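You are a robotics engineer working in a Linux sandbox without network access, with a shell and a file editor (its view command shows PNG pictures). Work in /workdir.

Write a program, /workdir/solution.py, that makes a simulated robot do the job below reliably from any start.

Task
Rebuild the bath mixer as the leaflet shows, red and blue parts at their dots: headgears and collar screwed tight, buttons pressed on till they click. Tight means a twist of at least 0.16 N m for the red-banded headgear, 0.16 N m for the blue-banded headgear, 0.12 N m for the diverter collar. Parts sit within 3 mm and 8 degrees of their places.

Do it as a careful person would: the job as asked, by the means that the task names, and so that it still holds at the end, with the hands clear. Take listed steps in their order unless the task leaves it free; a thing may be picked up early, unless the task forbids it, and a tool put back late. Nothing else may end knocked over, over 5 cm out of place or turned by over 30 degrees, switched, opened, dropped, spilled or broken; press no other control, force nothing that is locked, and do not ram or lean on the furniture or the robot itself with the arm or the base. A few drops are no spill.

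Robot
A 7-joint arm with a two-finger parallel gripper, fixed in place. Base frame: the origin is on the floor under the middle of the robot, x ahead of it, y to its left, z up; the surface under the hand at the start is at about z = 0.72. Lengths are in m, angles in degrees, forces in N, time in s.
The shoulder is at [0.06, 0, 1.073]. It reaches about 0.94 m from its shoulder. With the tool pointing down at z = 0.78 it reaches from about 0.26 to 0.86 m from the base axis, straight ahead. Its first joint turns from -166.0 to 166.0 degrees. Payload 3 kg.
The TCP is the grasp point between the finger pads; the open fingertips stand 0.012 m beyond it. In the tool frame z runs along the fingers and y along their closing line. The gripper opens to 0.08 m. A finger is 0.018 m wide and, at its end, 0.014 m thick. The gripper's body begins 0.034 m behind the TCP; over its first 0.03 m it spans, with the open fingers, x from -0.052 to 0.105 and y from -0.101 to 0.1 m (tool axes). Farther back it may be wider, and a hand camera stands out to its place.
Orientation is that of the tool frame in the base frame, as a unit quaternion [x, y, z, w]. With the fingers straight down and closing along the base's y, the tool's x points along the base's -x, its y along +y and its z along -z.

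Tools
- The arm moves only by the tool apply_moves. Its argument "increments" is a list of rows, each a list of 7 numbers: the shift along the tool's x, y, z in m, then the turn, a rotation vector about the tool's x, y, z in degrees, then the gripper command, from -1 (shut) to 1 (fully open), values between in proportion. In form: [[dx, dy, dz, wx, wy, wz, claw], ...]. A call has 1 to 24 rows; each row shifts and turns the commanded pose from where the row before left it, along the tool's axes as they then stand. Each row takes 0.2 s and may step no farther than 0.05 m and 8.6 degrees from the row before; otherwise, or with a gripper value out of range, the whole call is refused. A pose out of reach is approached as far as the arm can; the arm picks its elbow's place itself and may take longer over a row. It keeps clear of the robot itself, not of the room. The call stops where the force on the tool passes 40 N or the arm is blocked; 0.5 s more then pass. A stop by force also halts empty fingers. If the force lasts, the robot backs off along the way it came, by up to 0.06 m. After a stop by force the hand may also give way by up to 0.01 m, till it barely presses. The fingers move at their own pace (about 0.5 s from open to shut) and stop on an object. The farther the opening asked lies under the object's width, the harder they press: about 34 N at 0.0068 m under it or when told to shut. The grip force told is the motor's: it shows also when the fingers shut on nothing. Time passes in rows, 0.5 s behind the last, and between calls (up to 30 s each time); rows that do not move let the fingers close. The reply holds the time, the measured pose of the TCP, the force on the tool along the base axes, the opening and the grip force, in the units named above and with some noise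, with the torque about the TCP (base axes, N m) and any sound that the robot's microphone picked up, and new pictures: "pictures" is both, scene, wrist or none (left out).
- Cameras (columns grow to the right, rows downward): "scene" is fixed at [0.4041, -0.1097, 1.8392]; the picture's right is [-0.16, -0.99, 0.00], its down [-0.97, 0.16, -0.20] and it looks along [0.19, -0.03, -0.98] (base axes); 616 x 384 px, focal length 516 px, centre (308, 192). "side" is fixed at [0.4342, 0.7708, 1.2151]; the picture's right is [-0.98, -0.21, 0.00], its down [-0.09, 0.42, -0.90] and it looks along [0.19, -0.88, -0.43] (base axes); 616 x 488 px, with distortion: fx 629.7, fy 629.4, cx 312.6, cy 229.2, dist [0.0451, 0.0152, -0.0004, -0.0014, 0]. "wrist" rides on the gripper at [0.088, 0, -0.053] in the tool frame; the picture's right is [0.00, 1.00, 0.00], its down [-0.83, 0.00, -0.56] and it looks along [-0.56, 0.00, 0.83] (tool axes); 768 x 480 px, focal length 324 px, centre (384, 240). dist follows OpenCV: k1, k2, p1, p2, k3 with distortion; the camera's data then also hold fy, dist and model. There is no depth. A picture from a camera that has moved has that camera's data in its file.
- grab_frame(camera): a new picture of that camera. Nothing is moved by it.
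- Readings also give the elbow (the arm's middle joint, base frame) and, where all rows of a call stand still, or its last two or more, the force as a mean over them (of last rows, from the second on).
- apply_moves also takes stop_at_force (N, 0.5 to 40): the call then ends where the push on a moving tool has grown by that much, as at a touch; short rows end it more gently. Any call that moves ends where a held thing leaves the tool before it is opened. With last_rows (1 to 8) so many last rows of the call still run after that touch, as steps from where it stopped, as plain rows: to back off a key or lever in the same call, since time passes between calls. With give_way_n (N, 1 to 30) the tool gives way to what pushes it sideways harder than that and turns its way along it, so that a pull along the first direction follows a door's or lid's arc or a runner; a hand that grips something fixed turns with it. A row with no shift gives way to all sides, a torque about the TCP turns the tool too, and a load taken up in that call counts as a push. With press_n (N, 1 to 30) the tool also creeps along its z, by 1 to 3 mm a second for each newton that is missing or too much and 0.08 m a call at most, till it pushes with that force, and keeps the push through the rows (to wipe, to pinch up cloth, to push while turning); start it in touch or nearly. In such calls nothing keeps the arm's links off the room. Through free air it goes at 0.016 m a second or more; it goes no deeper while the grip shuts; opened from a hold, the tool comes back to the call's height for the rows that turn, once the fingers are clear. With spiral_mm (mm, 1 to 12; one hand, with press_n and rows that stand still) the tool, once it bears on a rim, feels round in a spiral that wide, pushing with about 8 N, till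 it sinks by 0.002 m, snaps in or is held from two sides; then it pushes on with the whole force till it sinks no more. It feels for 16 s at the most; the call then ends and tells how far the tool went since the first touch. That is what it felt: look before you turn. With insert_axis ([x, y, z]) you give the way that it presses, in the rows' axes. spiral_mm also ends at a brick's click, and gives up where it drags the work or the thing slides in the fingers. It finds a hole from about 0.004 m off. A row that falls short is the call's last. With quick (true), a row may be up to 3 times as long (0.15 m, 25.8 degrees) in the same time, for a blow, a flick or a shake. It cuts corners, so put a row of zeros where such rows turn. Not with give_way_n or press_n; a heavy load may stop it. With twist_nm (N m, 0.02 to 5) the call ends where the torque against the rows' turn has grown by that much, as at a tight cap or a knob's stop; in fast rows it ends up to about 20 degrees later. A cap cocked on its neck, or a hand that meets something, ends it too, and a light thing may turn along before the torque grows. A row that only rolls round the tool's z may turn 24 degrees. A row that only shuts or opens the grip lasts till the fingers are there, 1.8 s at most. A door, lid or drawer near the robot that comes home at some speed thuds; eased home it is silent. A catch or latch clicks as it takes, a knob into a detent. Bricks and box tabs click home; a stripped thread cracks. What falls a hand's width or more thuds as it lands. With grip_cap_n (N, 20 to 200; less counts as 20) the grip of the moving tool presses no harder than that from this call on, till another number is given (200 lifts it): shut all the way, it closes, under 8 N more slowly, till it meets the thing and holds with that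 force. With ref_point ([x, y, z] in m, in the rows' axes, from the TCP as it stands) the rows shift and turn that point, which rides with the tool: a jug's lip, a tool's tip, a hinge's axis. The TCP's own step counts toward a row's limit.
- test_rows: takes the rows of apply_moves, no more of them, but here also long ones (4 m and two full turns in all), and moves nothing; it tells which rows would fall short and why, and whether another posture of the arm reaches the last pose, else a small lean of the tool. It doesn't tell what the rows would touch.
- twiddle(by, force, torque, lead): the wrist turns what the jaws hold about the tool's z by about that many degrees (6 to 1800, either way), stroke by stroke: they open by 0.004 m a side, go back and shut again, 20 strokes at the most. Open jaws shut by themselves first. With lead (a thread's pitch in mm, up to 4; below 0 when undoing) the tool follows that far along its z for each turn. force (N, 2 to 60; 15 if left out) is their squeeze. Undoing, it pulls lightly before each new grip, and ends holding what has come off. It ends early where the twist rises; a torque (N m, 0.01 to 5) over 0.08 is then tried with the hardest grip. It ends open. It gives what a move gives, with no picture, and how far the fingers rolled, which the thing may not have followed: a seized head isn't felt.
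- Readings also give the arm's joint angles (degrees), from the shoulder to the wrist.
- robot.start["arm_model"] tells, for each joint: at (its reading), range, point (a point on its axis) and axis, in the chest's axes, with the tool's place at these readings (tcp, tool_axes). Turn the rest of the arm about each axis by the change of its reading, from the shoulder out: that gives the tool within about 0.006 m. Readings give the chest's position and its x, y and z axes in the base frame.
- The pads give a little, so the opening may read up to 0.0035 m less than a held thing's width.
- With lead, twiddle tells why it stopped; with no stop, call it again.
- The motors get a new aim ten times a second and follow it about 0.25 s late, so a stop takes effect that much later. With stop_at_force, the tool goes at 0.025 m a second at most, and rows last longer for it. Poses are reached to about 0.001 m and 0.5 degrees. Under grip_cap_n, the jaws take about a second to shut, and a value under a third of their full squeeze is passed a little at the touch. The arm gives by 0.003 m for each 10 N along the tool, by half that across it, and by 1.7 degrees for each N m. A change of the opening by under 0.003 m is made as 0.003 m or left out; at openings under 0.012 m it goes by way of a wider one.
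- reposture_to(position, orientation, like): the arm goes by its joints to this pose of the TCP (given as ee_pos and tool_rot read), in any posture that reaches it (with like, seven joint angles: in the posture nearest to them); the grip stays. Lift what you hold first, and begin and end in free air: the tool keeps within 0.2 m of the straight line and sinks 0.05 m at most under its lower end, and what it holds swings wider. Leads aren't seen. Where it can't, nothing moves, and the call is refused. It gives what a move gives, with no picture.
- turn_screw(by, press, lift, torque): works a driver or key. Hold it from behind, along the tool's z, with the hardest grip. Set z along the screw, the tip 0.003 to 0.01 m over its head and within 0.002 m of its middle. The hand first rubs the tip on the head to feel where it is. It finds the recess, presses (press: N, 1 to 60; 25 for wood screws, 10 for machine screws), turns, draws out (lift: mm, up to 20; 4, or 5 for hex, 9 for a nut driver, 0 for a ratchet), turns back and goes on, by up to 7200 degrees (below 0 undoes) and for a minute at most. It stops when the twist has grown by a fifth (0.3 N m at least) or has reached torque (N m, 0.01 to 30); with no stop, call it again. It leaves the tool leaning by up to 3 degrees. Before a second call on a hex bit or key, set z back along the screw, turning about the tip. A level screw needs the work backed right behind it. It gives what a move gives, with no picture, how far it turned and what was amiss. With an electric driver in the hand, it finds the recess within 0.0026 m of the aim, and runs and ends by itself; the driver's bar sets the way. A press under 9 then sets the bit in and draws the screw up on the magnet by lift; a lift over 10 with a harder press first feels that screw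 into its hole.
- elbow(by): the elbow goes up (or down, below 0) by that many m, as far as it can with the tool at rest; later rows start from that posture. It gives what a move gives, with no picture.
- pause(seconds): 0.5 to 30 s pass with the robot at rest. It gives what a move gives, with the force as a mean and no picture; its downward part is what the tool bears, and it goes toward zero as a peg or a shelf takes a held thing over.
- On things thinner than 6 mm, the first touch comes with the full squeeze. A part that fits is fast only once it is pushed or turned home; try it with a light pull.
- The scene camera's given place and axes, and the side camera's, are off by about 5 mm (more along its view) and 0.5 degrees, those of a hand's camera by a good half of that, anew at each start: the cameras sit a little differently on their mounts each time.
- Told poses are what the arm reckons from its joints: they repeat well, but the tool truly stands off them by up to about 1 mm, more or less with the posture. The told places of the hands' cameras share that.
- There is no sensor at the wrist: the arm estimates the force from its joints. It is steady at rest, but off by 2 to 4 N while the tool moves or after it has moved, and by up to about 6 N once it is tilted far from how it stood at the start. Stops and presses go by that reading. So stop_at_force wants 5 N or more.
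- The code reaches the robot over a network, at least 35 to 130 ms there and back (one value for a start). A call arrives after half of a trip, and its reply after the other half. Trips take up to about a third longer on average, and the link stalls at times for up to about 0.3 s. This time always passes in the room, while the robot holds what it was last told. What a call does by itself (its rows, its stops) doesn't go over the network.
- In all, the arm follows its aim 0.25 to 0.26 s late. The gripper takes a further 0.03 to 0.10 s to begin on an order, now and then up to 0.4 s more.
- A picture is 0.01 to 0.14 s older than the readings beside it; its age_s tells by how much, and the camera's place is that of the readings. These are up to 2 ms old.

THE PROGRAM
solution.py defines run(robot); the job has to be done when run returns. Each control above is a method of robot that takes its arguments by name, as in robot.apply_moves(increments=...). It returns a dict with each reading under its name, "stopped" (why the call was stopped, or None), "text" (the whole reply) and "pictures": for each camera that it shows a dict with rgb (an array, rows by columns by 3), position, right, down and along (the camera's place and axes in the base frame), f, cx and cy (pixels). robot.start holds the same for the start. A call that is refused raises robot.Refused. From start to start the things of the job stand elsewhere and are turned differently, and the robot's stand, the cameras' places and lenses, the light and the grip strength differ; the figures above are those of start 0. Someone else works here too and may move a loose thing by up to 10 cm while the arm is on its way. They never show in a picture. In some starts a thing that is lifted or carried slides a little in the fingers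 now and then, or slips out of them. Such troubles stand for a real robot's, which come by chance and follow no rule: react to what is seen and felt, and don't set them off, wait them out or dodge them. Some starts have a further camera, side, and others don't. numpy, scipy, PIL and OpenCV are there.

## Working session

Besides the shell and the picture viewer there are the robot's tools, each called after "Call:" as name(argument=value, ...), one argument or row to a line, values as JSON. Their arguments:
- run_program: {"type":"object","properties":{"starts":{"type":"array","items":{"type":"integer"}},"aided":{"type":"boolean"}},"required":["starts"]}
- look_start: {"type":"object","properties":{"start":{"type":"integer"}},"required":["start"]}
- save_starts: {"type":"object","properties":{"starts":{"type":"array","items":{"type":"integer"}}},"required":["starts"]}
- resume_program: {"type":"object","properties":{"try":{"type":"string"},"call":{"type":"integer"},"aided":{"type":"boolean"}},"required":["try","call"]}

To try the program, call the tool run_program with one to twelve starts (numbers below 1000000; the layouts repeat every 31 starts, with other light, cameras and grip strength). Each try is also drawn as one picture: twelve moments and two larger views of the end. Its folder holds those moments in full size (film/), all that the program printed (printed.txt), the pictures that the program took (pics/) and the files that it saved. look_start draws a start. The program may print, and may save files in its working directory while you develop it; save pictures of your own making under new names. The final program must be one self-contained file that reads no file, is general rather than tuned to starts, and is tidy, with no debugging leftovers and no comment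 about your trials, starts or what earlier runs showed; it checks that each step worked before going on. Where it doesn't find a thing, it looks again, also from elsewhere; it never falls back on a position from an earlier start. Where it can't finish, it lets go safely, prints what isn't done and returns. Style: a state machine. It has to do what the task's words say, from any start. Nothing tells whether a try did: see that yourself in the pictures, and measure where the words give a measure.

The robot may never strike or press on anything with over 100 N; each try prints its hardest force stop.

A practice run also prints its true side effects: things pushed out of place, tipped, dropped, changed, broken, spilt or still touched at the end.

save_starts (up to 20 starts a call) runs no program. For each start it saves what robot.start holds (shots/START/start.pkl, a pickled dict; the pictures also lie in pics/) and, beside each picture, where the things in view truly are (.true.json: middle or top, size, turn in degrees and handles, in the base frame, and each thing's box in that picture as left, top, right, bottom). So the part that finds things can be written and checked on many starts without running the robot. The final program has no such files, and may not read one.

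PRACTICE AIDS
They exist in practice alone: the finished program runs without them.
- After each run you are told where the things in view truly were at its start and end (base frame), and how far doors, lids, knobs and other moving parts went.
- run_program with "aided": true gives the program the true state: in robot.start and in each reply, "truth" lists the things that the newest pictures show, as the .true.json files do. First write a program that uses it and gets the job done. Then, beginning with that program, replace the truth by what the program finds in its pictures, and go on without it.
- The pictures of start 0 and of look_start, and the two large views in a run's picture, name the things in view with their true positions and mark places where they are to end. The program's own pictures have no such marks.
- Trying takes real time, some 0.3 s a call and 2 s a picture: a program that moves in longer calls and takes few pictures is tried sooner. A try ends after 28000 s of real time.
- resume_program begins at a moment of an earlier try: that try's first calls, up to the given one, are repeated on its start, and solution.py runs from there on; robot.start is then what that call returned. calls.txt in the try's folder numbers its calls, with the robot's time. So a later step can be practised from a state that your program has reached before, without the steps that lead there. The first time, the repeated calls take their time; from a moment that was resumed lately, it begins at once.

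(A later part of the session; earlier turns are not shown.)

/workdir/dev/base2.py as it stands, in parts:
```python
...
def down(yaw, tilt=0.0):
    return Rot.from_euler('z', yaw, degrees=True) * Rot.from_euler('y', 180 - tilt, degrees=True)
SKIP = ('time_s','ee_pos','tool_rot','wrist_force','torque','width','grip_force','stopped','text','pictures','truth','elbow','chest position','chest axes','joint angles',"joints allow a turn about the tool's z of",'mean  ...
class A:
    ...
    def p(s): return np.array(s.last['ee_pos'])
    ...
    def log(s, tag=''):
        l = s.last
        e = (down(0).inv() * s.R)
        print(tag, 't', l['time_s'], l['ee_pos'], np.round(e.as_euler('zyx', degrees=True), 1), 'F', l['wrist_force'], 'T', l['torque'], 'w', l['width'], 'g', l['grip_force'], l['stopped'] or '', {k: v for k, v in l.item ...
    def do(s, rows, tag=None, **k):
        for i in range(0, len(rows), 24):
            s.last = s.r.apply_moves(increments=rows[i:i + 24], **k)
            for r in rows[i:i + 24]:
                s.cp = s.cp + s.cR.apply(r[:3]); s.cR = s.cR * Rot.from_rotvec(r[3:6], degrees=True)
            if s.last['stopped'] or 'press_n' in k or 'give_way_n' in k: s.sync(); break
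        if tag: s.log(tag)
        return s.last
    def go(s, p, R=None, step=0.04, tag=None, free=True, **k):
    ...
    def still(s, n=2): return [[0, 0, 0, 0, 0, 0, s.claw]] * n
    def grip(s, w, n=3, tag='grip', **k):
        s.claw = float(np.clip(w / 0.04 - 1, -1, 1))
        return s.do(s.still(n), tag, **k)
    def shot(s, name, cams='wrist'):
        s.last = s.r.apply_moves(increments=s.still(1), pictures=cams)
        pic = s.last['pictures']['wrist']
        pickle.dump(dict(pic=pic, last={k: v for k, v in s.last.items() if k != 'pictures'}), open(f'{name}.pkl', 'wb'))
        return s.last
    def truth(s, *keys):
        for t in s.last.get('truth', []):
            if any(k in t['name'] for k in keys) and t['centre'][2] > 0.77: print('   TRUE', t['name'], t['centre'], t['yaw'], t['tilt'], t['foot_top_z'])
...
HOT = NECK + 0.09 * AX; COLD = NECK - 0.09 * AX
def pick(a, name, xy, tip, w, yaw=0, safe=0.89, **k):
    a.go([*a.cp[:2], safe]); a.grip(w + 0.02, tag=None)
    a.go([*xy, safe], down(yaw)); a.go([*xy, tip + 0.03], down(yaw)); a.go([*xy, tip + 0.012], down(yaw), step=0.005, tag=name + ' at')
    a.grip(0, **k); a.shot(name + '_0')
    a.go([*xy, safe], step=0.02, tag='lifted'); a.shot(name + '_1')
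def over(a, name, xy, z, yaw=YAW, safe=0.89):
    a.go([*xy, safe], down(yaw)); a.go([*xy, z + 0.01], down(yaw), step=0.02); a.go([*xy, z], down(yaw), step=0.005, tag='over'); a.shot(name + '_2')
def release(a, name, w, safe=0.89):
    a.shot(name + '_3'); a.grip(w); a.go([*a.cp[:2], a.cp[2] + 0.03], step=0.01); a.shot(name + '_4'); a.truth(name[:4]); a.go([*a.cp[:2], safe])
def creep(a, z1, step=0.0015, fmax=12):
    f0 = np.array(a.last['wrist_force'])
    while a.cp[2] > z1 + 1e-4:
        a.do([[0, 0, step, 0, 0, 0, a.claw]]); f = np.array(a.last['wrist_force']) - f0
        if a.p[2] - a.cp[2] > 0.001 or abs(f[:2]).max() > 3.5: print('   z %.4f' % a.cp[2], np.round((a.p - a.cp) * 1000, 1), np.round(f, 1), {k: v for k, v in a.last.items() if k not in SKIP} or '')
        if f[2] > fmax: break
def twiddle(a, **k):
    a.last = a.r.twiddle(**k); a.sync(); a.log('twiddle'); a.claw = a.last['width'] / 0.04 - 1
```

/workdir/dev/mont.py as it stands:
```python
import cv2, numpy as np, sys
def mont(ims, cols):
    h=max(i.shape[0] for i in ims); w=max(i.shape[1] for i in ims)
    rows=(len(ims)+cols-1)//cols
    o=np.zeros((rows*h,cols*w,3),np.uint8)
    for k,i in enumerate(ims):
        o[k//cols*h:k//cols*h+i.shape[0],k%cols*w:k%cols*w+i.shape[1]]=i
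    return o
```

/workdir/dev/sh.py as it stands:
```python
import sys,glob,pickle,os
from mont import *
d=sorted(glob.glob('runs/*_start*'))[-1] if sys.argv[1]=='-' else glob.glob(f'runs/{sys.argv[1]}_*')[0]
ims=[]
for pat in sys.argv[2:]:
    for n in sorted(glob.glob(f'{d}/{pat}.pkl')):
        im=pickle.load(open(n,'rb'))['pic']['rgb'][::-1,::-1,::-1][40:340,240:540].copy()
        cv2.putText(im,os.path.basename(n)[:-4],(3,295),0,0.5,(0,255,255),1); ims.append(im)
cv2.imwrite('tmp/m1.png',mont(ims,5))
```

```bash
cd /workdir; cat $(ls -d runs/*_start* | tail -1)/printed.txt | cut -c1-300 | head -100; python3 dev/sh.py - 'collar_[345]' 'jumpera_[134]' 'ring*_[0134]'
```

```text
piston at t 8.6 [0.7159, 0.1378, 0.7684] [ 0.  0. -0.] F [-0.6, 1.2, 1.0] T [-0.2, -0.06, 0.25] w 0.0321 g 0.1  
grip t 9.9 [0.716, 0.1378, 0.7687] [ 0.  0. -0.] F [-0.3, 1.1, 1.2] T [-0.2, -0.05, 0.27] w 0.011 g 33.5  
lifted t 12.7 [0.716, 0.1377, 0.8898] [ 0.   0.1 -0. ] F [0.7, -0.5, -0.5] T [0.01, -0.05, 0.0] w 0.011 g 34.4  
over t 17.4 [0.6958, -0.0791, 0.8601] [-9.6 -0.   0.2] F [-1.0, -0.6, 1.3] T [-0.06, -0.14, 0.11] w 0.011 g 33.9  
   z 0.8580 [-0.3 -0.4  0.4] [ 1.2 -0.2 -0.4]
   z 0.8560 [-0.3 -0.7  0.3] [ 0.6 -0.3 -0.8]
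   z 0.8540 [-0.2 -0.7  0.2] [ 1.   0.9 -0.7]
   z 0.8520 [-0.2 -0.6  0.1] [ 0.   0.2 -1. ]
   z 0.8500 [-0.2 -0.8  0.6] [ 0.8 -0.1 -0.7]
   z 0.8480 [ 0.1 -0.8  0.3] [ 1.6 -0.5 -1.4]
   z 0.8460 [-0.1 -0.8  0.2] [ 2.2  0.6 -2.2]
   z 0.8440 [-0.2 -0.1  0.1] [ 0.4  1.8 -2.3]
   z 0.8420 [ 0.  -0.3  0.3] [ 0.1  1.8 -2.7]
   z 0.8400 [-0.1 -0.3  0.6] [ 0.7  1.2 -2.6]
   z 0.8380 [-0.2 -0.3 -0.1] [ 1.1  0.1 -1.5]
   z 0.8360 [ 0.1 -0.3  0.5] [ 0.9  0.7 -0.8]
   z 0.8340 [ 0.1 -0.2  0.5] [0.5 2.6 0.5]
   z 0.8320 [ 0.1 -0.1  2.5] [-1.   2.8  4.3]
   z 0.8300 [ 0.1 -0.1  4.5] [-2.9  3.   8.3]
grip t 32.5 [0.6962, -0.0786, 0.8345] [-9.6 -0.   0.3] F [-1.0, 1.8, 1.2] T [-0.24, -0.16, 0.15] w 0.0299 g 0.0  
   TRUE diverter piston [0.696, -0.079, 0.813] -80.0 0 [0.79, 0.836]
collar at t 43.1 [0.7162, -0.4426, 0.7394] [-0.2  0.1 -0.1] F [-1.4, -0.4, 0.2] T [0.1, -0.11, 0.1] w 0.0519 g 0.0  
grip t 44.5 [0.7158, -0.4424, 0.7386] [ 0.1  0.1 -0.1] F [0.4, -0.7, -0.1] T [0.13, 0.05, 0.1] w 0.0312 g 33.6  
lifted t 47.4 [0.7165, -0.4423, 0.8893] [ 0.1 -0.  -0.1] F [-0.1, 0.8, -1.1] T [-0.09, -0.08, 0.08] w 0.0312 g 34.3  
over t 52.7 [0.6957, -0.0789, 0.8514] [-10.   -0.1  -0.2] F [-0.8, -1.5, 0.6] T [0.08, -0.09, 0.18] w 0.0312 g 33.9  
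   z 0.8500 [-0.2 -0.7 -0.6] [0.2 0.8 0.4]
   z 0.8480 [-0.3 -0.6 -0.7] [-0.7  1.2 -0.5]
   z 0.8460 [-0.3 -0.4  0.2] [-1.1  2.3 -0.3]
   z 0.8440 [-0.1 -0.4 -0.3] [-1.2  2.3  1. ]
   z 0.8420 [-0.3 -0.4 -0.5] [-0.6  2.2  0.8]
   z 0.8400 [-0.3 -0.6 -0.6] [0.  2.6 0.4]
   z 0.8380 [ 0.  -0.4  0. ] [-0.8  2.3 -0.2]
   z 0.8360 [ 0.  -0.5 -0.1] [-0.7  1.9 -0.5]
   z 0.8340 [ 0.1 -0.5  0. ] [-1.7  0.9 -0.3]
   z 0.8320 [ 0.1 -0.6 -0.4] [-1.1  0.7 -0.5]
   z 0.8300 [ 0.1 -0.7 -0.5] [-0.2  1.5 -0.3]
   z 0.8280 [-0.3 -0.6 -0.6] [-1.1  1.5 -0.4]
   z 0.8260 [-0.1 -0.5  0.2] [-0.6  0.3 -0.4]
   z 0.8240 [-0.1 -0.8  0. ] [-0.5  0.3 -1. ]
   z 0.8220 [-0.1 -0.3 -0.7] [-0.1  2.  -1.7]
   z 0.8200 [-0.1 -0.3  1.3] [-1.1  1.5  1.8]
   z 0.8180 [-0.1 -0.3  3.3] [-2.6  1.6  6. ]
   z 0.8160 [ 0.  -0.3  5.3] [-4.5  1.9 10.1]
   TRUE diverter piston [0.695, -0.079, 0.813] -80.0 0 [0.79, 0.836]
   TRUE diverter collar [0.695, -0.079, 0.814] -83.0 0 [0.807, 0.821]
twiddle t 118.6 [0.6955, -0.0787, 0.8184] [-9.8  0.1  0. ] F [-1.4, -0.6, 0.1] T [-0.04, -0.21, 0.12] w 0.0484 g 0.0  {'fingers rolled': 720.0, 'strokes': 6}
   TRUE diverter piston [0.695, -0.079, 0.813] -80.0 0 [0.79, 0.836]
   TRUE diverter collar [0.695, -0.079, 0.811] -84.0 0 [0.804, 0.818]
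twiddle t 157.3 [0.6954, -0.0788, 0.8176] [ 0.2  0.2 -0.1] F [-1.7, 0.2, 0.3] T [-0.08, -0.12, -0.02] w 0.0486 g 0.0 the twist at the wrist rose to the torque asked for {'fingers rolled': 345.0, 'strokes': 5}
   TRUE diverter piston [0.695, -0.079, 0.813] -80.0 0 [0.79, 0.836]
   TRUE diverter collar [0.695, -0.079, 0.809] -76.0 0 [0.802, 0.816]
grip t 159.3 [0.6954, -0.0788, 0.8176] [ 0.2  0.2 -0.1] F [-1.7, 0.2, 0.3] T [-0.08, -0.12, -0.01] w 0.0486 g 0.1  
jumpera at t 167.5 [0.5805, 0.2709, 0.7524] [ 0.2 -0.1  0.1] F [-0.9, -0.8, 0.4] T [0.05, -0.04, 0.06] w 0.0297 g 0.1  
grip t 168.9 [0.5806, 0.2709, 0.7525] [ 0.2 -0.1  0.1] F [-1.5, -1.0, 0.9] T [0.07, -0.08, 0.04] w 0.0088 g 34.2  
lifted t 171.7 [0.5802, 0.2709, 0.8899] [0.2 0.  0.1] F [-3.4, 0.1, 0.7] T [-0.05, -0.26, 0.0] w 0.0088 g 33.8  
over t 177.0 [0.6808, 0.0103, 0.8298] [-9.6 -0.3 -0. ] F [-0.6, 0.3, 1.2] T [-0.12, 0.01, 0.25] w 0.0088 g 34.1  
   z 0.8280 [ 0.1  0.1 -0.5] [-0.4 -0.4  0.3]
   z 0.8260 [ 0.3 -0.1 -0.5] [-2.2 -0.8  0. ]
   z 0.8240 [ 0.2  0.1 -0.3] [-2.  -0.2 -0.1]
   z 0.8220 [ 0.1  0.1 -0.5] [-0.6 -0.2 -0.3]
   z 0.8200 [0.3 0.2 0.2] [-0.3 -0.7 -0.7]
   z 0.8180 [ 0.3  0.2 -0.2] [ 0.1 -1.  -0.5]
   z 0.8160 [ 0.3 -0.1  0.5] [ 0.5 -1.4 -0.1]
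   z 0.8140 [ 0.3 -0.1  2.5] [-1.5 -2.   5. ]
   z 0.8120 [ 0.5 -0.4  4.3] [-2.9 -2.9  8. ]
grip t 187.3 [0.6814, 0.0099, 0.8161] [-9.6 -0.2 -0. ] F [-0.5, -0.1, 0.1] T [-0.06, -0.01, 0.15] w 0.0297 g 0.0  
   TRUE tap jumper [0.68, 0.01, 0.802] -80.0 0 [0.788, 0.815]
jumperb at t 197.3 [0.5806, -0.3091, 0.7511] [-0.1 -0.2 -0.2] F [-0.3, -0.5, 0.6] T [0.05, -0.02, 0.1] w 0.0297 g 0.0  
grip t 198.6 [0.5806, -0.3092, 0.7514] [-0.  -0.2 -0.2] F [-0.6, -1.5, 1.3] T [0.04, -0.09, 0.0] w 0.0088 g 33.8  
lifted t 201.4 [0.58, -0.3095, 0.8887] [-0.1 -0.1 -0.2] F [-0.3, 0.9, -1.2] T [0.0, -0.04, -0.01] w 0.0088 g 34.8  
over t 207.8 [0.7118, -0.167, 0.8293] [-9.8 -0.2 -0.2] F [-1.5, -0.2, 1.2] T [0.06, -0.13, 0.17] w 0.0088 g 33.9  
   z 0.8280 [ 0.5  0.2 -0.3] [-0.2 -1.1  0. ]
   z 0.8260 [ 0.5  0.3 -0.8] [-0.3 -0.6 -0.2]
   z 0.8240 [ 0.5  0.3 -0.9] [-1.2 -0.3 -1.4]
   z 0.8220 [ 0.7  0.4 -0.1] [-1.5 -0.1 -0.9]
   z 0.8200 [ 0.5  0.2 -0.6] [-1.6 -0.2 -0.8]
   z 0.8180 [ 0.5  0.2 -0.6] [-0.3  1.2 -1.4]
   z 0.8160 [ 0.5  0.1 -0.7] [-0.4  0.7 -0.6]
   z 0.8140 [ 0.5 -0.   1.3] [-2.   0.9  3.1]
   z 0.8120 [ 0.6 -0.2  3.2] [-3.9  1.3  6.9]
grip t 218.1 [0.712, -0.1673, 0.8152] [-9.8 -0.2 -0.2] F [-1.4, 1.2, 0.6] T [-0.14, -0.2, 0.16] w 0.0297 g 0.0  
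   TRUE tap jumper [0.68, 0.01, 0.802] -80.0 0 [0.788, 0.815]
   TRUE tap jumper [0.711, -0.167, 0.802] -80.0 0 [0.788, 0.815]
ringa at t 230.0 [0.5803, 0.1505, 0.7433] [ 0.1 -0.  -0.2] F [-0.4, -1.5, 0.2] T [0.16, -0.11, 0.26] w 0.0548 g 0.1  
grip t 231.3 [0.5803, 0.1505, 0.7434] [ 0.1 -0.  -0.2] F [-0.3, -1.5, 0.2] T [0.16, -0.11, 0.28] w 0.0341 g 34.2  
lifted t 234.3 [0.5794, 0.1508, 0.89] [ 0.1  0.1 -0.2] F [-1.0, -0.5, -1.4] T [0.07, -0.16, -0.04] w 0.0341 g 34.4  
over t 239.0 [0.6807, 0.0109, 0.8164] [-9.9 -0.2 -0.2] F [-2.2, -0.4, -0.1] T [0.01, -0.22, 0.19] w 0.0341 g 33.4  
   z 0.8140 [ 0.1  0.5 -0. ] [0.5 0.  0.9]
   z 0.8120 [-0.   0.6 -0.4] [-0.1  0.3  1.3]
   z 0.8100 [0.4 0.7 0.6] [0.3 1.  1.7]
   z 0.8080 [-0.   0.6  0. ] [-0.5 -0.2  1.5]
   z 0.8060 [-0.1  0.4  1.2] [-0.4  0.4  3.1]
   z 0.8040 [-0.   0.4  3.2] [-2.2  0.4  7.1]
grip t 246.9 [0.6804, 0.0106, 0.8072] [-9.9 -0.2 -0.1] F [-1.5, 0.0, -0.1] T [0.06, -0.11, 0.3] w 0.0502 g 0.0  
   TRUE fibre sealing ring [0.68, 0.01, 0.797] -80.0 0 [0.795, 0.8]
ringb at t 257.7 [0.5798, -0.4291, 0.7424] [-0.1 -0.1 -0.2] F [-0.9, 0.4, -0.3] T [-0.09, -0.09, 0.1] w 0.0552 g 0.2  
grip t 259.1 [0.5798, -0.4291, 0.7424] [-0.1 -0.1 -0.2] F [-1.1, 0.4, -0.1] T [-0.1, -0.11, 0.1] w 0.0343 g 34.0  
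lifted t 262.0 [0.5797, -0.4289, 0.8891] [-0.1  0.  -0.2] F [0.3, 0.0, -0.2] T [-0.09, -0.13, 0.06] w 0.0345 g 33.5  
over t 267.3 [0.7119, -0.1661, 0.8159] [-9.8 -0.2 -0.2] F [-1.8, -0.6, 1.2] T [0.12, -0.16, 0.21] w 0.0343 g 34.0  
   z 0.8140 [0.6 1.  0.1] [0.2 0.2 0. ]
```

View /workdir/tmp/m1.png

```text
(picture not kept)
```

```bash
cd /workdir; tail -2 runs/009_start0/calls.txt; python3 - <<'E'
s=open('dev/base2.py').read()
s=s.replace("print('   z %.4f' % a.cp[2], np.round((a.p - a.cp) * 1000, 1), np.round(f, 1))","if a.p[2] - a.cp[2] > 0.001 or abs(f[:2]).max() > 3.5: print('   z %.4f' % a.cp[2], np.round((a.p - a.cp) * 1000, 1), np.round(f, 1), {k: v for k, v in a.last.items() if k not in SKIP} or '')")
open('dev/base2.py','w').write(s)
E
cat > dev/ex5.py <<'E'
def run(robot):
    a = A(robot)
    for xy, tap, n, tip, w in [((0.64, 0.27), HOT, 'a', 0.745, 0.018), ((0.64, -0.31), COLD, 'b', 0.7345, 0.024)]:
        pick(a, 'head' + n, xy, tip, w, yaw=0)
        off = tip + 0.012 - 0.724
        over(a, 'head' + n, tap, 0.818 + off)
        creep(a, 0.78 + off, 0.002, 6)
        a.shot('head' + n + '_3'); a.truth('headgear')
        twiddle(a, by=1800, force=15, torque=0.25, lead=1.5)
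        a.shot('head' + n + '_4'); a.truth('headgear')
        a.grip(0.05); a.go([*a.cp[:2], 0.90]); a.shot('head' + n + '_5')
    for xy, tap, n in [((0.65, 0.15), HOT, 'a'), ((0.65, -0.43), COLD, 'b')]:
        pick(a, 'shroud' + n, xy, 0.732, 0.044, safe=0.92)
        over(a, 'shroud' + n, tap, 0.86 + 0.02, safe=0.92)
        creep(a, 0.79 + 0.02, 0.002, 6)
        release(a, 'shroud' + n, 0.06, safe=0.92); a.truth('shroud')
E
cat dev/base2.py dev/ex5.py > solution.py
```

```text
174 278.3 s apply_moves
175 279.3 s apply_moves
```

Call:
resume_program(
  try="009_start0",
  call=175,
  aided=true,
)

```text
start 0: the program ran to its end; ended at 549 s after 146 calls; force stops 0; side effects: none; picture: runs/010_start0/film.png
truly, at the start (base frame, m): bath mixer body middle [0.665, -0.084, 0.766], turned -80.0 degrees; tap jumper middle [0.58, 0.27, 0.737], turned -90.0 degrees; fibre sealing ring middle [0.58, 0.15, 0.734], turned -90.0 degrees; bell shroud middle [0.65, 0.15, 0.742], turned -90.0 degrees; crosshead handle middle [0.708, 0.268, 0.732], turned -45.0 degrees; tap jumper middle [0.58, -0.31, 0.737], turned -90.0 degrees; fibre sealing ring middle [0.58, -0.43, 0.734], turned -90.0 degrees; bell shroud middle [0.65, -0.43, 0.742], turned -90.0 degrees; crosshead handle middle [0.708, -0.312, 0.732], turned -45.0 degrees; diverter piston middle [0.716, 0.138, 0.747], turned -90.0 degrees; red-banded headgear middle [0.64, 0.27, 0.754], turned -90.0 degrees; red tap button middle [0.714, 0.198, 0.73], turned -90.0 degrees; blue-banded headgear middle [0.64, -0.31, 0.754], turned -90.0 degrees; blue tap button middle [0.714, -0.382, 0.73], turned -90.0 degrees; diverter collar middle [0.716, -0.442, 0.731], turned -90.0 degrees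; hot tap tray middle [0.648, 0.21, 0.728], turned -90.0 degrees
truly, at the end (base frame, m): bath mixer body middle [0.665, -0.084, 0.766], turned -80.0 degrees; tap jumper middle [0.68, 0.01, 0.802], turned -80.0 degrees; fibre sealing ring middle [0.681, 0.01, 0.797], turned -80.0 degrees; bell shroud middle [0.681, 0.01, 0.813], turned -79.0 degrees; crosshead handle middle [0.708, 0.268, 0.732], turned -45.0 degrees; tap jumper middle [0.711, -0.168, 0.802], turned -80.0 degrees; fibre sealing ring middle [0.711, -0.168, 0.797], turned -82.0 degrees; bell shroud middle [0.71, -0.168, 0.813], turned -84.0 degrees; crosshead handle middle [0.707, -0.312, 0.732], turned -45.0 degrees; diverter piston middle [0.695, -0.079, 0.813], turned -80.0 degrees; red-banded headgear middle [0.68, 0.01, 0.826], turned -35.0 degrees; red tap button middle [0.714, 0.198, 0.73], turned -90.0 degrees; blue-banded headgear middle [0.71, -0.168, 0.826], turned -50.0 degrees; blue tap button middle [0.714, -0.382, 0.73], turned -90.0 degrees; diverter collar middle [0.695, -0.079, 0.809], turned -76.0 degrees; cold tap tray middle [0.648, -0.371, 0.728], turned -90.0 degrees
 w 0.0238 g 34.1  
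   z 0.8265 [-0.3 -0.2 -0.8] [ 0.9 -3.6 -0.9] 
   z 0.8245 [-0.3 -0.2  1.2] [-1. -2.  4.] 
   z 0.8225 [-0.3 -0.2  3.2] [-2.5 -1.9  8.2] 
   TRUE red-banded headgear [0.68, 0.01, 0.826] -35.0 0 [0.796, 0.856]
   TRUE blue-banded headgear [0.711, -0.168, 0.83] -80.0 0 [0.8, 0.86]
twiddle t 455.1 [0.7104, -0.1669, 0.823] [140.3   0.8  -0.6] F [0.1, -1.9, -0.7] T [0.07, -0.08, 0.04] w 0.0376 g 0.1  {'fingers rolled': 1050.0, 'strokes': 7}
   TRUE red-banded headgear [0.68, 0.01, 0.826] -35.0 0 [0.796, 0.856]
   TRUE blue-banded headgear [0.71, -0.168, 0.826] -50.0 0 [0.796, 0.856]
grip t 457.3 [0.7104, -0.1669, 0.823] [140.3   0.8  -0.6] F [0.0, -1.8, -0.6] T [0.07, -0.08, 0.04] w 0.0497 g 0.1  
shrouda at t 468.1 [0.6513, 0.15, 0.7437] [0.1 0.  0.1] F [-1.1, -0.6, 1.1] T [0.01, -0.07, 0.22] w 0.0638 g 0.1  
grip t 469.5 [0.6511, 0.1499, 0.743] [0.1 0.  0.1] F [-0.8, -0.4, 1.0] T [0.01, -0.05, 0.21] w 0.0429 g 33.9  
lifted t 472.6 [0.6508, 0.1501, 0.9199] [0.1 0.  0.1] F [-1.6, 0.8, -0.3] T [-0.1, -0.1, -0.13] w 0.0429 g 34.1  
over t 476.9 [0.6814, 0.0098, 0.8801] [-10.    0.   -0.1] F [-0.1, 0.5, 1.0] T [-0.03, 0.03, 0.01] w 0.0429 g 33.5  
   z 0.8200 [ 0.9 -0.4  2. ] [-3.3 -0.6  2.3] 
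   z 0.8180 [ 1.  -0.4  3.9] [-2.5 -0.8  6.3] 
grip t 504.5 [0.6814, 0.0098, 0.822] [-10.   -0.3  -0. ] F [-1.7, 0.1, -0.1] T [-0.03, -0.16, 0.14] w 0.0601 g 0.1  
   TRUE bell shroud [0.681, 0.01, 0.813] -79.0 0 [0.795, 0.832]
   TRUE bell shroud [0.681, 0.01, 0.813] -79.0 0 [0.795, 0.832]
shroudb at t 515.6 [0.6491, -0.4296, 0.7442] [ 0.1 -0.2 -0.1] F [-1.0, 0.2, 0.8] T [-0.09, -0.11, 0.18] w 0.064 g 0.1  
grip t 517.0 [0.6491, -0.4296, 0.7443] [ 0.1 -0.2 -0.1] F [-1.0, 0.5, 1.0] T [-0.11, -0.11, 0.17] w 0.0429 g 34.5  
lifted t 520.1 [0.6488, -0.43, 0.9209] [ 0.1 -0.  -0.1] F [-1.1, -1.1, -1.1] T [0.07, 0.0, -0.19] w 0.0429 g 34.6  
over t 525.0 [0.7112, -0.1673, 0.8806] [-9.8 -0.1  0.1] F [0.0, -1.3, 0.1] T [0.04, -0.02, 0.22] w 0.0429 g 33.7  
   z 0.8620 [-0.2 -0.1  1.1] [-1.4  0.7  0.8] 
   z 0.8400 [-0.2 -0.3  1. ] [-7.   1.2  3.8] 
   z 0.8380 [-0.1 -0.3  3. ] [-9.   1.7  7.6] 
grip t 546.0 [0.7112, -0.1675, 0.8408] [-9.8 -0.1  0.1] F [-3.1, -0.5, -0.1] T [-0.03, -0.23, 0.13] w 0.0601 g 0.1  
   TRUE bell shroud [0.681, 0.01, 0.813] -79.0 0 [0.795, 0.832]
   TRUE bell shroud [0.71, -0.168, 0.813] -84.0 0 [0.795, 0.832]
   TRUE bell shroud [0.681, 0.01, 0.813] -79.0 0 [0.795, 0.832]
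   TRUE bell shroud [0.71, -0.168, 0.813] -84.0 0 [0.795, 0.832]
```

```bash
cd /workdir; cat $(ls -d runs/*_start* | tail -1)/printed.txt | cut -c1-250 | head -32; python3 dev/sh.py - 'head*_[01345]' 'shrouda_*'
```

```text
heada at t 287.2 [0.6401, 0.2697, 0.7564] [-0.1  0.1  0. ] F [-0.4, -0.5, 1.7] T [-0.05, -0.16, 0.14] w 0.0385 g 0.1  
grip t 288.6 [0.64, 0.2698, 0.7565] [-0.1  0.1 -0.1] F [-0.9, 0.1, 1.8] T [-0.07, -0.21, 0.1] w 0.0172 g 33.8  
lifted t 291.4 [0.6399, 0.2695, 0.889] [-0.1  0.2 -0.1] F [-1.8, 0.6, -2.1] T [-0.1, -0.16, -0.12] w 0.0172 g 33.7  
over t 296.1 [0.6808, 0.0096, 0.8508] [-9.8 -0.1 -0. ] F [-0.6, -1.3, 0.6] T [0.05, -0.19, 0.25] w 0.0172 g 33.9  
   z 0.8310 [ 0.1 -0.2  1.5] [-2.3  1.3  3.7] 
   z 0.8290 [ 0.1 -0.2  3.5] [-4.   1.3  7.8] 
   TRUE red-banded headgear [0.68, 0.01, 0.83] -81.0 0 [0.8, 0.86]
twiddle t 364.6 [0.6802, 0.0099, 0.8298] [130.2   0.6   0.1] F [0.0, 1.1, 1.1] T [-0.19, 0.0, -0.11] w 0.0284 g 0.1  {'fingers rolled': 1040.0, 'strokes': 7}
   TRUE red-banded headgear [0.68, 0.01, 0.826] -35.0 0 [0.796, 0.856]
grip t 366.8 [0.6802, 0.0099, 0.8298] [130.2   0.6   0.1] F [0.0, 1.1, 1.1] T [-0.18, 0.01, -0.1] w 0.0504 g 0.0  
headb at t 377.6 [0.6405, -0.3108, 0.7497] [ 0.1 -0.3  0. ] F [-1.8, -0.3, 7.4] T [-0.05, -0.16, 0.09] w 0.0442 g 0.1  
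grip t 378.9 [0.6407, -0.3106, 0.7498] [ 0.1 -0.2 -0.1] F [0.1, 0.2, 7.1] T [0.07, -0.1, 0.06] w 0.0238 g 34.0  
lifted t 381.9 [0.6389, -0.3102, 0.8895] [ 0.1  0.  -0. ] F [-1.4, -1.0, -1.8] T [0.13, -0.21, -0.18] w 0.0238 g 34.1  
over t 385.9 [0.7112, -0.1672, 0.8402] [-9.9 -0.1 -0.1] F [-1.1, 0.1, -0.3] T [-0.06, -0.15, 0.12] w 0.0238 g 34.1  
   z 0.8265 [-0.3 -0.2 -0.8] [ 0.9 -3.6 -0.9] 
   z 0.8245 [-0.3 -0.2  1.2] [-1. -2.  4.] 
   z 0.8225 [-0.3 -0.2  3.2] [-2.5 -1.9  8.2] 
   TRUE red-banded headgear [0.68, 0.01, 0.826] -35.0 0 [0.796, 0.856]
   TRUE blue-banded headgear [0.711, -0.168, 0.83] -80.0 0 [0.8, 0.86]
twiddle t 455.1 [0.7104, -0.1669, 0.823] [140.3   0.8  -0.6] F [0.1, -1.9, -0.7] T [0.07, -0.08, 0.04] w 0.0376 g 0.1  {'fingers rolled': 1050.0, 'strokes': 7}
   TRUE red-banded headgear [0.68, 0.01, 0.826] -35.0 0 [0.796, 0.856]
   TRUE blue-banded headgear [0.71, -0.168, 0.826] -50.0 0 [0.796, 0.856]
grip t 457.3 [0.7104, -0.1669, 0.823] [140.3   0.8  -0.6] F [0.0, -1.8, -0.6] T [0.07, -0.08, 0.04] w 0.0497 g 0.1  
shrouda at t 468.1 [0.6513, 0.15, 0.7437] [0.1 0.  0.1] F [-1.1, -0.6, 1.1] T [0.01, -0.07, 0.22] w 0.0638 g 0.1  
grip t 469.5 [0.6511, 0.1499, 0.743] [0.1 0.  0.1] F [-0.8, -0.4, 1.0] T [0.01, -0.05, 0.21] w 0.0429 g 33.9  
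lifted t 472.6 [0.6508, 0.1501, 0.9199] [0.1 0.  0.1] F [-1.6, 0.8, -0.3] T [-0.1, -0.1, -0.13] w 0.0429 g 34.1  
over t 476.9 [0.6814, 0.0098, 0.8801] [-10.    0.   -0.1] F [-0.1, 0.5, 1.0] T [-0.03, 0.03, 0.01] w 0.0429 g 33.5  
   z 0.8200 [ 0.9 -0.4  2. ] [-3.3 -0.6  2.3] 
   z 0.8180 [ 1.  -0.4  3.9] [-2.5 -0.8  6.3] 
grip t 504.5 [0.6814, 0.0098, 0.822] [-10.   -0.3  -0. ] F [-1.7, 0.1, -0.1] T [-0.03, -0.16, 0.14] w 0.0601 g 0.1  
   TRUE bell shroud [0.681, 0.01, 0.813] -79.0 0 [0.795, 0.832]
   TRUE bell shroud [0.681, 0.01, 0.813] -79.0 0 [0.795, 0.832]
```

View /workdir/tmp/m1.png

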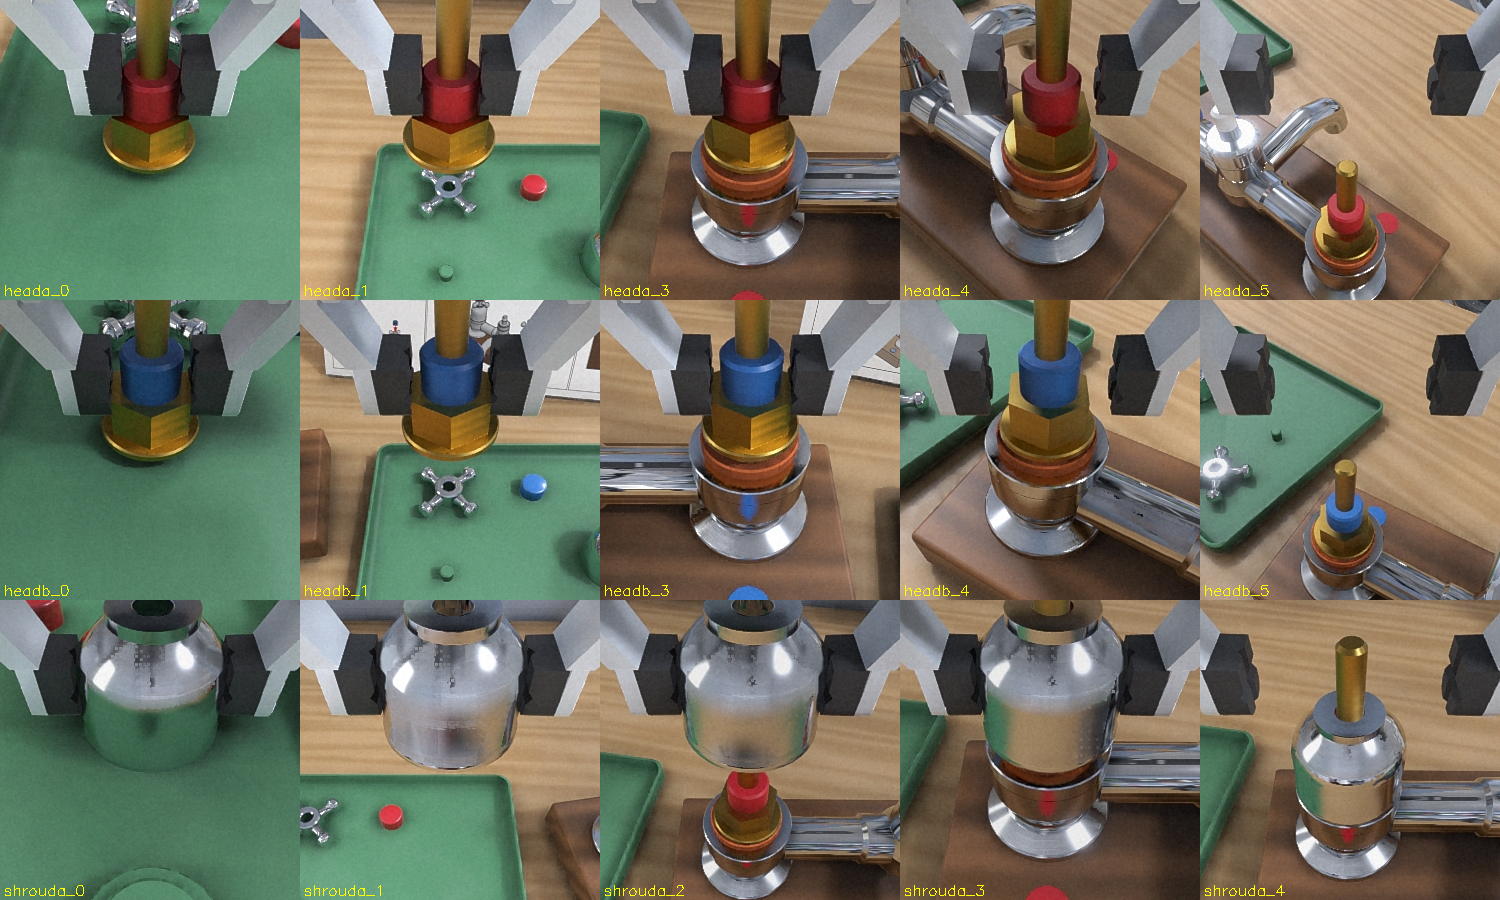

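```bash
cd /workdir; grep -n twiddle runs/010_start0/calls.txt; cat > dev/ex5.py <<'E'
def yawof(a, key):
    r = a.r.grab_frame(camera='wrist')
    return [(t['yaw'], t['foot_top_z']) for t in r['truth'] if key in t['name']]
def run(robot):
    a = A(robot)
    a.log('start'); print(a.last['text'])
    a.do([[0, 0, 0, 0, 0, -20, a.claw]] * 7, 'back')
    a.do([[0, 0, 0, 0, 0, 5, a.claw]] * 2, 'free')
    a.do([[0, 0, 0, 0, 0, 5, a.claw]] * 2, 'free')
    a.grip(0); print(yawof(a, 'red-b'))
    for i in range(16):
        a.do([[0, 0, 0, 0, 0, 4, a.claw]] * 2 + a.still(3)); 
        print(i, np.round((down(0).inv() * a.R).as_euler('zyx', degrees=True)[0], 1), a.last['torque'], a.last['wrist_force'], a.last['stopped'], {k: v for k, v in a.last.items() if k not in SKIP}, yawof(a, 'red-b'))
E
cat dev/base2.py dev/ex5.py > solution.py
```

```text
67:67 118.6 s twiddle
69:69 157.3 s twiddle
201:201 364.6 s twiddle
229:229 455.1 s twiddle
```

Call:
resume_program(
  try="010_start0",
  call=201,
  aided=true,
)

```text
start 0: the program ran to its end; ended at 396 s after 37 calls; force stops 0; side effects: bm gear hot is still touched; picture: runs/011_start0/film.png
truly, at the start (base frame, m): bath mixer body middle [0.665, -0.084, 0.766], turned -80.0 degrees; tap jumper middle [0.58, 0.27, 0.737], turned -90.0 degrees; fibre sealing ring middle [0.58, 0.15, 0.734], turned -90.0 degrees; bell shroud middle [0.65, 0.15, 0.742], turned -90.0 degrees; crosshead handle middle [0.708, 0.268, 0.732], turned -45.0 degrees; tap jumper middle [0.58, -0.31, 0.737], turned -90.0 degrees; fibre sealing ring middle [0.58, -0.43, 0.734], turned -90.0 degrees; bell shroud middle [0.65, -0.43, 0.742], turned -90.0 degrees; crosshead handle middle [0.708, -0.312, 0.732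], turned -45.0 degrees; diverter piston middle [0.716, 0.138, 0.747], turned -90.0 degrees; red-banded headgear middle [0.64, 0.27, 0.754], turned -90.0 degrees; red tap button middle [0.714, 0.198, 0.73], turned -90.0 degrees; blue-banded headgear middle [0.64, -0.31, 0.754], turned -90.0 degrees; blue tap button middle [0.714, -0.382, 0.73], turned -90.0 degrees; diverter collar middle [0.716, -0.442, 0.731], turned -90.0 degrees; hot tap tray middle [0.648, 0.21, 0.728], turned -90.0 degrees
truly, at the end (base frame, m): bath mixer body middle [0.665, -0.084, 0.766], turned -80.0 degrees; tap jumper middle [0.68, 0.01, 0.802], turned -80.0 degrees; fibre sealing ring middle [0.681, 0.01, 0.797], turned -80.0 degrees; bell shroud middle [0.65, 0.15, 0.742], turned -90.0 degrees; crosshead handle middle [0.708, 0.268, 0.732], turned -45.0 degrees; tap jumper middle [0.711, -0.167, 0.802], turned -80.0 degrees; fibre sealing ring middle [0.711, -0.167, 0.797], turned -80.0 degrees; bell shroud middle [0.65, -0.43, 0.742], turned -90.0 degrees; crosshead handle middle [0.708, -0.312, 0.732], turned -45.0 degrees; diverter piston middle [0.696, -0.079, 0.813], turned -80.0 degrees; red-banded headgear middle [0.68, 0.01, 0.826], turned -79.0 degrees; red tap button middle [0.714, 0.198, 0.73], turned -90.0 degrees; blue-banded headgear middle [0.64, -0.31, 0.754], turned -90.0 degrees; blue tap button middle [0.714, -0.382, 0.73], turned -90.0 degrees; diverter collar middle [0.695, -0.079, 0.809], turned -76.0 degrees; hot tap tray middle [0.648, 0.21, 0.728], turned -90.0 degrees
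0.1238, -0.0887, 0.9883], [-0.5831, 0.8124, -0.0001], [0.6661, 0.4779, -0.5727], [-0.5827, 0.8127, 0.0004], [-0.0002, 0.0004, -1.0]], 'slides': [False, False, False, False, False, False, False], 'tcp': [0.4527, 0.282, -0.0344], 'tool_axes': [[-1.0, -0.0001, 0.0002], [-0.0001, 1.0, 0.0004], [-0.0002, 0.0004, -1.0]]}}
time_s: 364.6
ee_pos: [0.6804, 0.0101, 0.8299]
tool_rot: [0.907, 0.421, -0.005, -0.001]
wrist_force: [0.0, 1.1, 1.1]
mean force: [-0.23, 1.19, 0.81]
torque: [-0.19, 0.0, -0.11]
width: 0.0284
grip_force: 0.0
joint angles: [24.8, 35.4, -24.8, 110.2, 22.2, 39.7, 116.9]
elbow: [0.2959, 0.0711, 1.2869]
chest position: [0.0001, 0.0001, 1.0728]
chest axes: [[1.0, 0.0, 0.0], [0.0, 1.0, 0.0], [0.0, 0.0, 1.0]]
fingers rolled: 1040.0
strokes: 7
back t 366.6 [0.6804, 0.0104, 0.8294] [-10.    0.4   0.4] F [0.6, -0.9, -1.4] T [0.0, 0.01, 0.07] w 0.0284 g 0.1  
free t 367.6 [0.6797, 0.01, 0.8294] [0.1 0.3 0.3] F [-1.5, 0.0, 0.4] T [0.04, -0.13, 0.06] w 0.0284 g 0.1  
free t 368.5 [0.6797, 0.01, 0.8294] [10.2  0.5  0.1] F [-0.5, 0.3, -0.1] T [-0.06, 0.06, 0.04] w 0.0284 g 0.2  
grip t 369.9 [0.6797, 0.0101, 0.8294] [10.2  0.5  0.1] F [-0.3, 0.5, -0.4] T [-0.03, 0.07, 0.05] w 0.0169 g 34.0  
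[(-35.0, [0.796, 0.856])]
0 18.3 [0.03, -0.05, 0.09] [-0.3, 0.6, -0.1] None {} [(-43.0, [0.796, 0.856])]
1 26.3 [0.08, -0.19, 0.0] [-1.6, -0.3, -1.6] None {} [(-51.0, [0.796, 0.856])]
2 34.3 [-0.07, -0.11, -0.03] [-1.1, 2.5, -0.3] None {} [(-59.0, [0.796, 0.856])]
3 41.9 [-0.12, -0.11, -0.05] [-0.9, 3.3, 0.2] None {} [(-67.0, [0.796, 0.856])]
4 50.2 [-0.03, -0.08, 0.08] [-0.8, 2.5, 0.7] None {} [(-75.0, [0.796, 0.856])]
5 58.2 [0.23, -0.26, 0.08] [-0.5, -0.1, -0.6] None {} [(-77.0, [0.796, 0.856])]
6 66.1 [0.01, 0.08, 0.06] [1.4, -1.6, 0.0] None {} [(-77.0, [0.796, 0.856])]
7 73.7 [0.04, -0.38, 0.1] [-2.8, 0.0, 0.3] None {} [(-78.0, [0.796, 0.856])]
8 82.1 [0.31, -0.27, 0.09] [-1.3, -2.4, -0.2] None {} [(-78.0, [0.796, 0.856])]
9 90.1 [-0.08, -0.28, 0.0] [-1.3, 0.0, -1.8] None {} [(-78.0, [0.796, 0.856])]
10 98.1 [0.1, -0.1, 0.16] [-0.8, -0.3, 0.3] None {} [(-78.0, [0.796, 0.856])]
11 106.0 [-0.05, -0.32, -0.05] [-1.5, 1.2, 0.3] None {} [(-78.0, [0.796, 0.856])]
12 114.0 [-0.02, 0.07, 0.18] [0.6, 0.7, 0.5] None {} [(-78.0, [0.796, 0.856])]
13 122.0 [0.1, -0.23, 0.22] [-4.5, -4.0, 2.0] None {} [(-79.0, [0.796, 0.856])]
14 130.3 [0.09, 0.0, 0.09] [0.3, -0.9, 0.2] None {} [(-79.0, [0.796, 0.856])]
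15 138.1 [-0.18, -0.2, 0.1] [-1.9, -1.5, 0.0] None {} [(-79.0, [0.796, 0.856])]
```

```bash
cd /workdir; cat $(ls -d runs/*_start* | tail -1)/printed.txt | cut -c1-250 | head -20
```

```text
start t 364.6 [0.6804, 0.0101, 0.8299] [130.2   0.6   0.1] F [0.0, 1.1, 1.1] T [-0.19, 0.0, -0.11] w 0.0284 g 0.0  {'fingers rolled': 1040.0, 'strokes': 7, 'arm_model': {'at': [35.62, -8.76, 0.05, 133.7, 0.04, 55.06, 35.63], 'range': [[-164.0, 164.0]
time_s: 364.6
ee_pos: [0.6804, 0.0101, 0.8299]
tool_rot: [0.907, 0.421, -0.005, -0.001]
wrist_force: [0.0, 1.1, 1.1]
mean force: [-0.23, 1.19, 0.81]
torque: [-0.19, 0.0, -0.11]
width: 0.0284
grip_force: 0.0
joint angles: [24.8, 35.4, -24.8, 110.2, 22.2, 39.7, 116.9]
elbow: [0.2959, 0.0711, 1.2869]
chest position: [0.0001, 0.0001, 1.0728]
chest axes: [[1.0, 0.0, 0.0], [0.0, 1.0, 0.0], [0.0, 0.0, 1.0]]
fingers rolled: 1040.0
strokes: 7
back t 366.6 [0.6804, 0.0104, 0.8294] [-10.    0.4   0.4] F [0.6, -0.9, -1.4] T [0.0, 0.01, 0.07] w 0.0284 g 0.1  
free t 367.6 [0.6797, 0.01, 0.8294] [0.1 0.3 0.3] F [-1.5, 0.0, 0.4] T [0.04, -0.13, 0.06] w 0.0284 g 0.1  
free t 368.5 [0.6797, 0.01, 0.8294] [10.2  0.5  0.1] F [-0.5, 0.3, -0.1] T [-0.06, 0.06, 0.04] w 0.0284 g 0.2  
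grip t 369.9 [0.6797, 0.0101, 0.8294] [10.2  0.5  0.1] F [-0.3, 0.5, -0.4] T [-0.03, 0.07, 0.05] w 0.0169 g 34.0  
[(-35.0, [0.796, 0.856])]
```

```bash
cd /workdir; cat > dev/ex5.py <<'E'
def yawof(a, key):
    r = a.r.grab_frame(camera='wrist')
    return [(t['yaw'], t['foot_top_z']) for t in r['truth'] if key in t['name']]
def roll(a): return np.round((down(0).inv() * a.R).as_euler('zyx', degrees=True)[0], 1)
def turn(a, deg, tw, step=3, key='red-b'):
    r0 = roll(a)
    a.do([[0, 0, 0, 0, 0, step, a.claw]] * int(deg / step), twist_nm=tw)
    print('tw', tw, 'rolled', round(roll(a) - r0, 1), a.last['torque'], a.last['width'], a.last['grip_force'], (a.last['stopped'] or '')[:70], [k for k in a.last if k not in SKIP and 'stopped' not in k], yawof(a, key))
def run(robot):
    a = A(robot)
    a.go([*HOT, 0.8295], down(10))
    for tw in [0.04, 0.07, 0.1, 0.14]:
        turn(a, 45, tw); a.go([*HOT, 0.8295], down(10))
    for tw in [0.1, 0.15, 0.2, 0.25, 0.3, 0.4]:
        a.grip(0, tag=None); turn(a, 60, tw); a.grip(0.03, tag=None); a.go([*HOT, 0.8295], down(10))
    a.grip(0.04, tag=None); a.go([*HOT, 0.8235], down(10))
    for tw in [0.2, 0.3, 0.4, 0.5, 0.7, 1.0]:
        a.grip(0, tag=None); turn(a, 45, tw); a.grip(0.04, tag=None); a.go([*HOT, 0.8235], down(yawof(a, 'red-b')[0][0] + 90))
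E
cat dev/base2.py dev/ex5.py > solution.py
```

```text
(no output)
```

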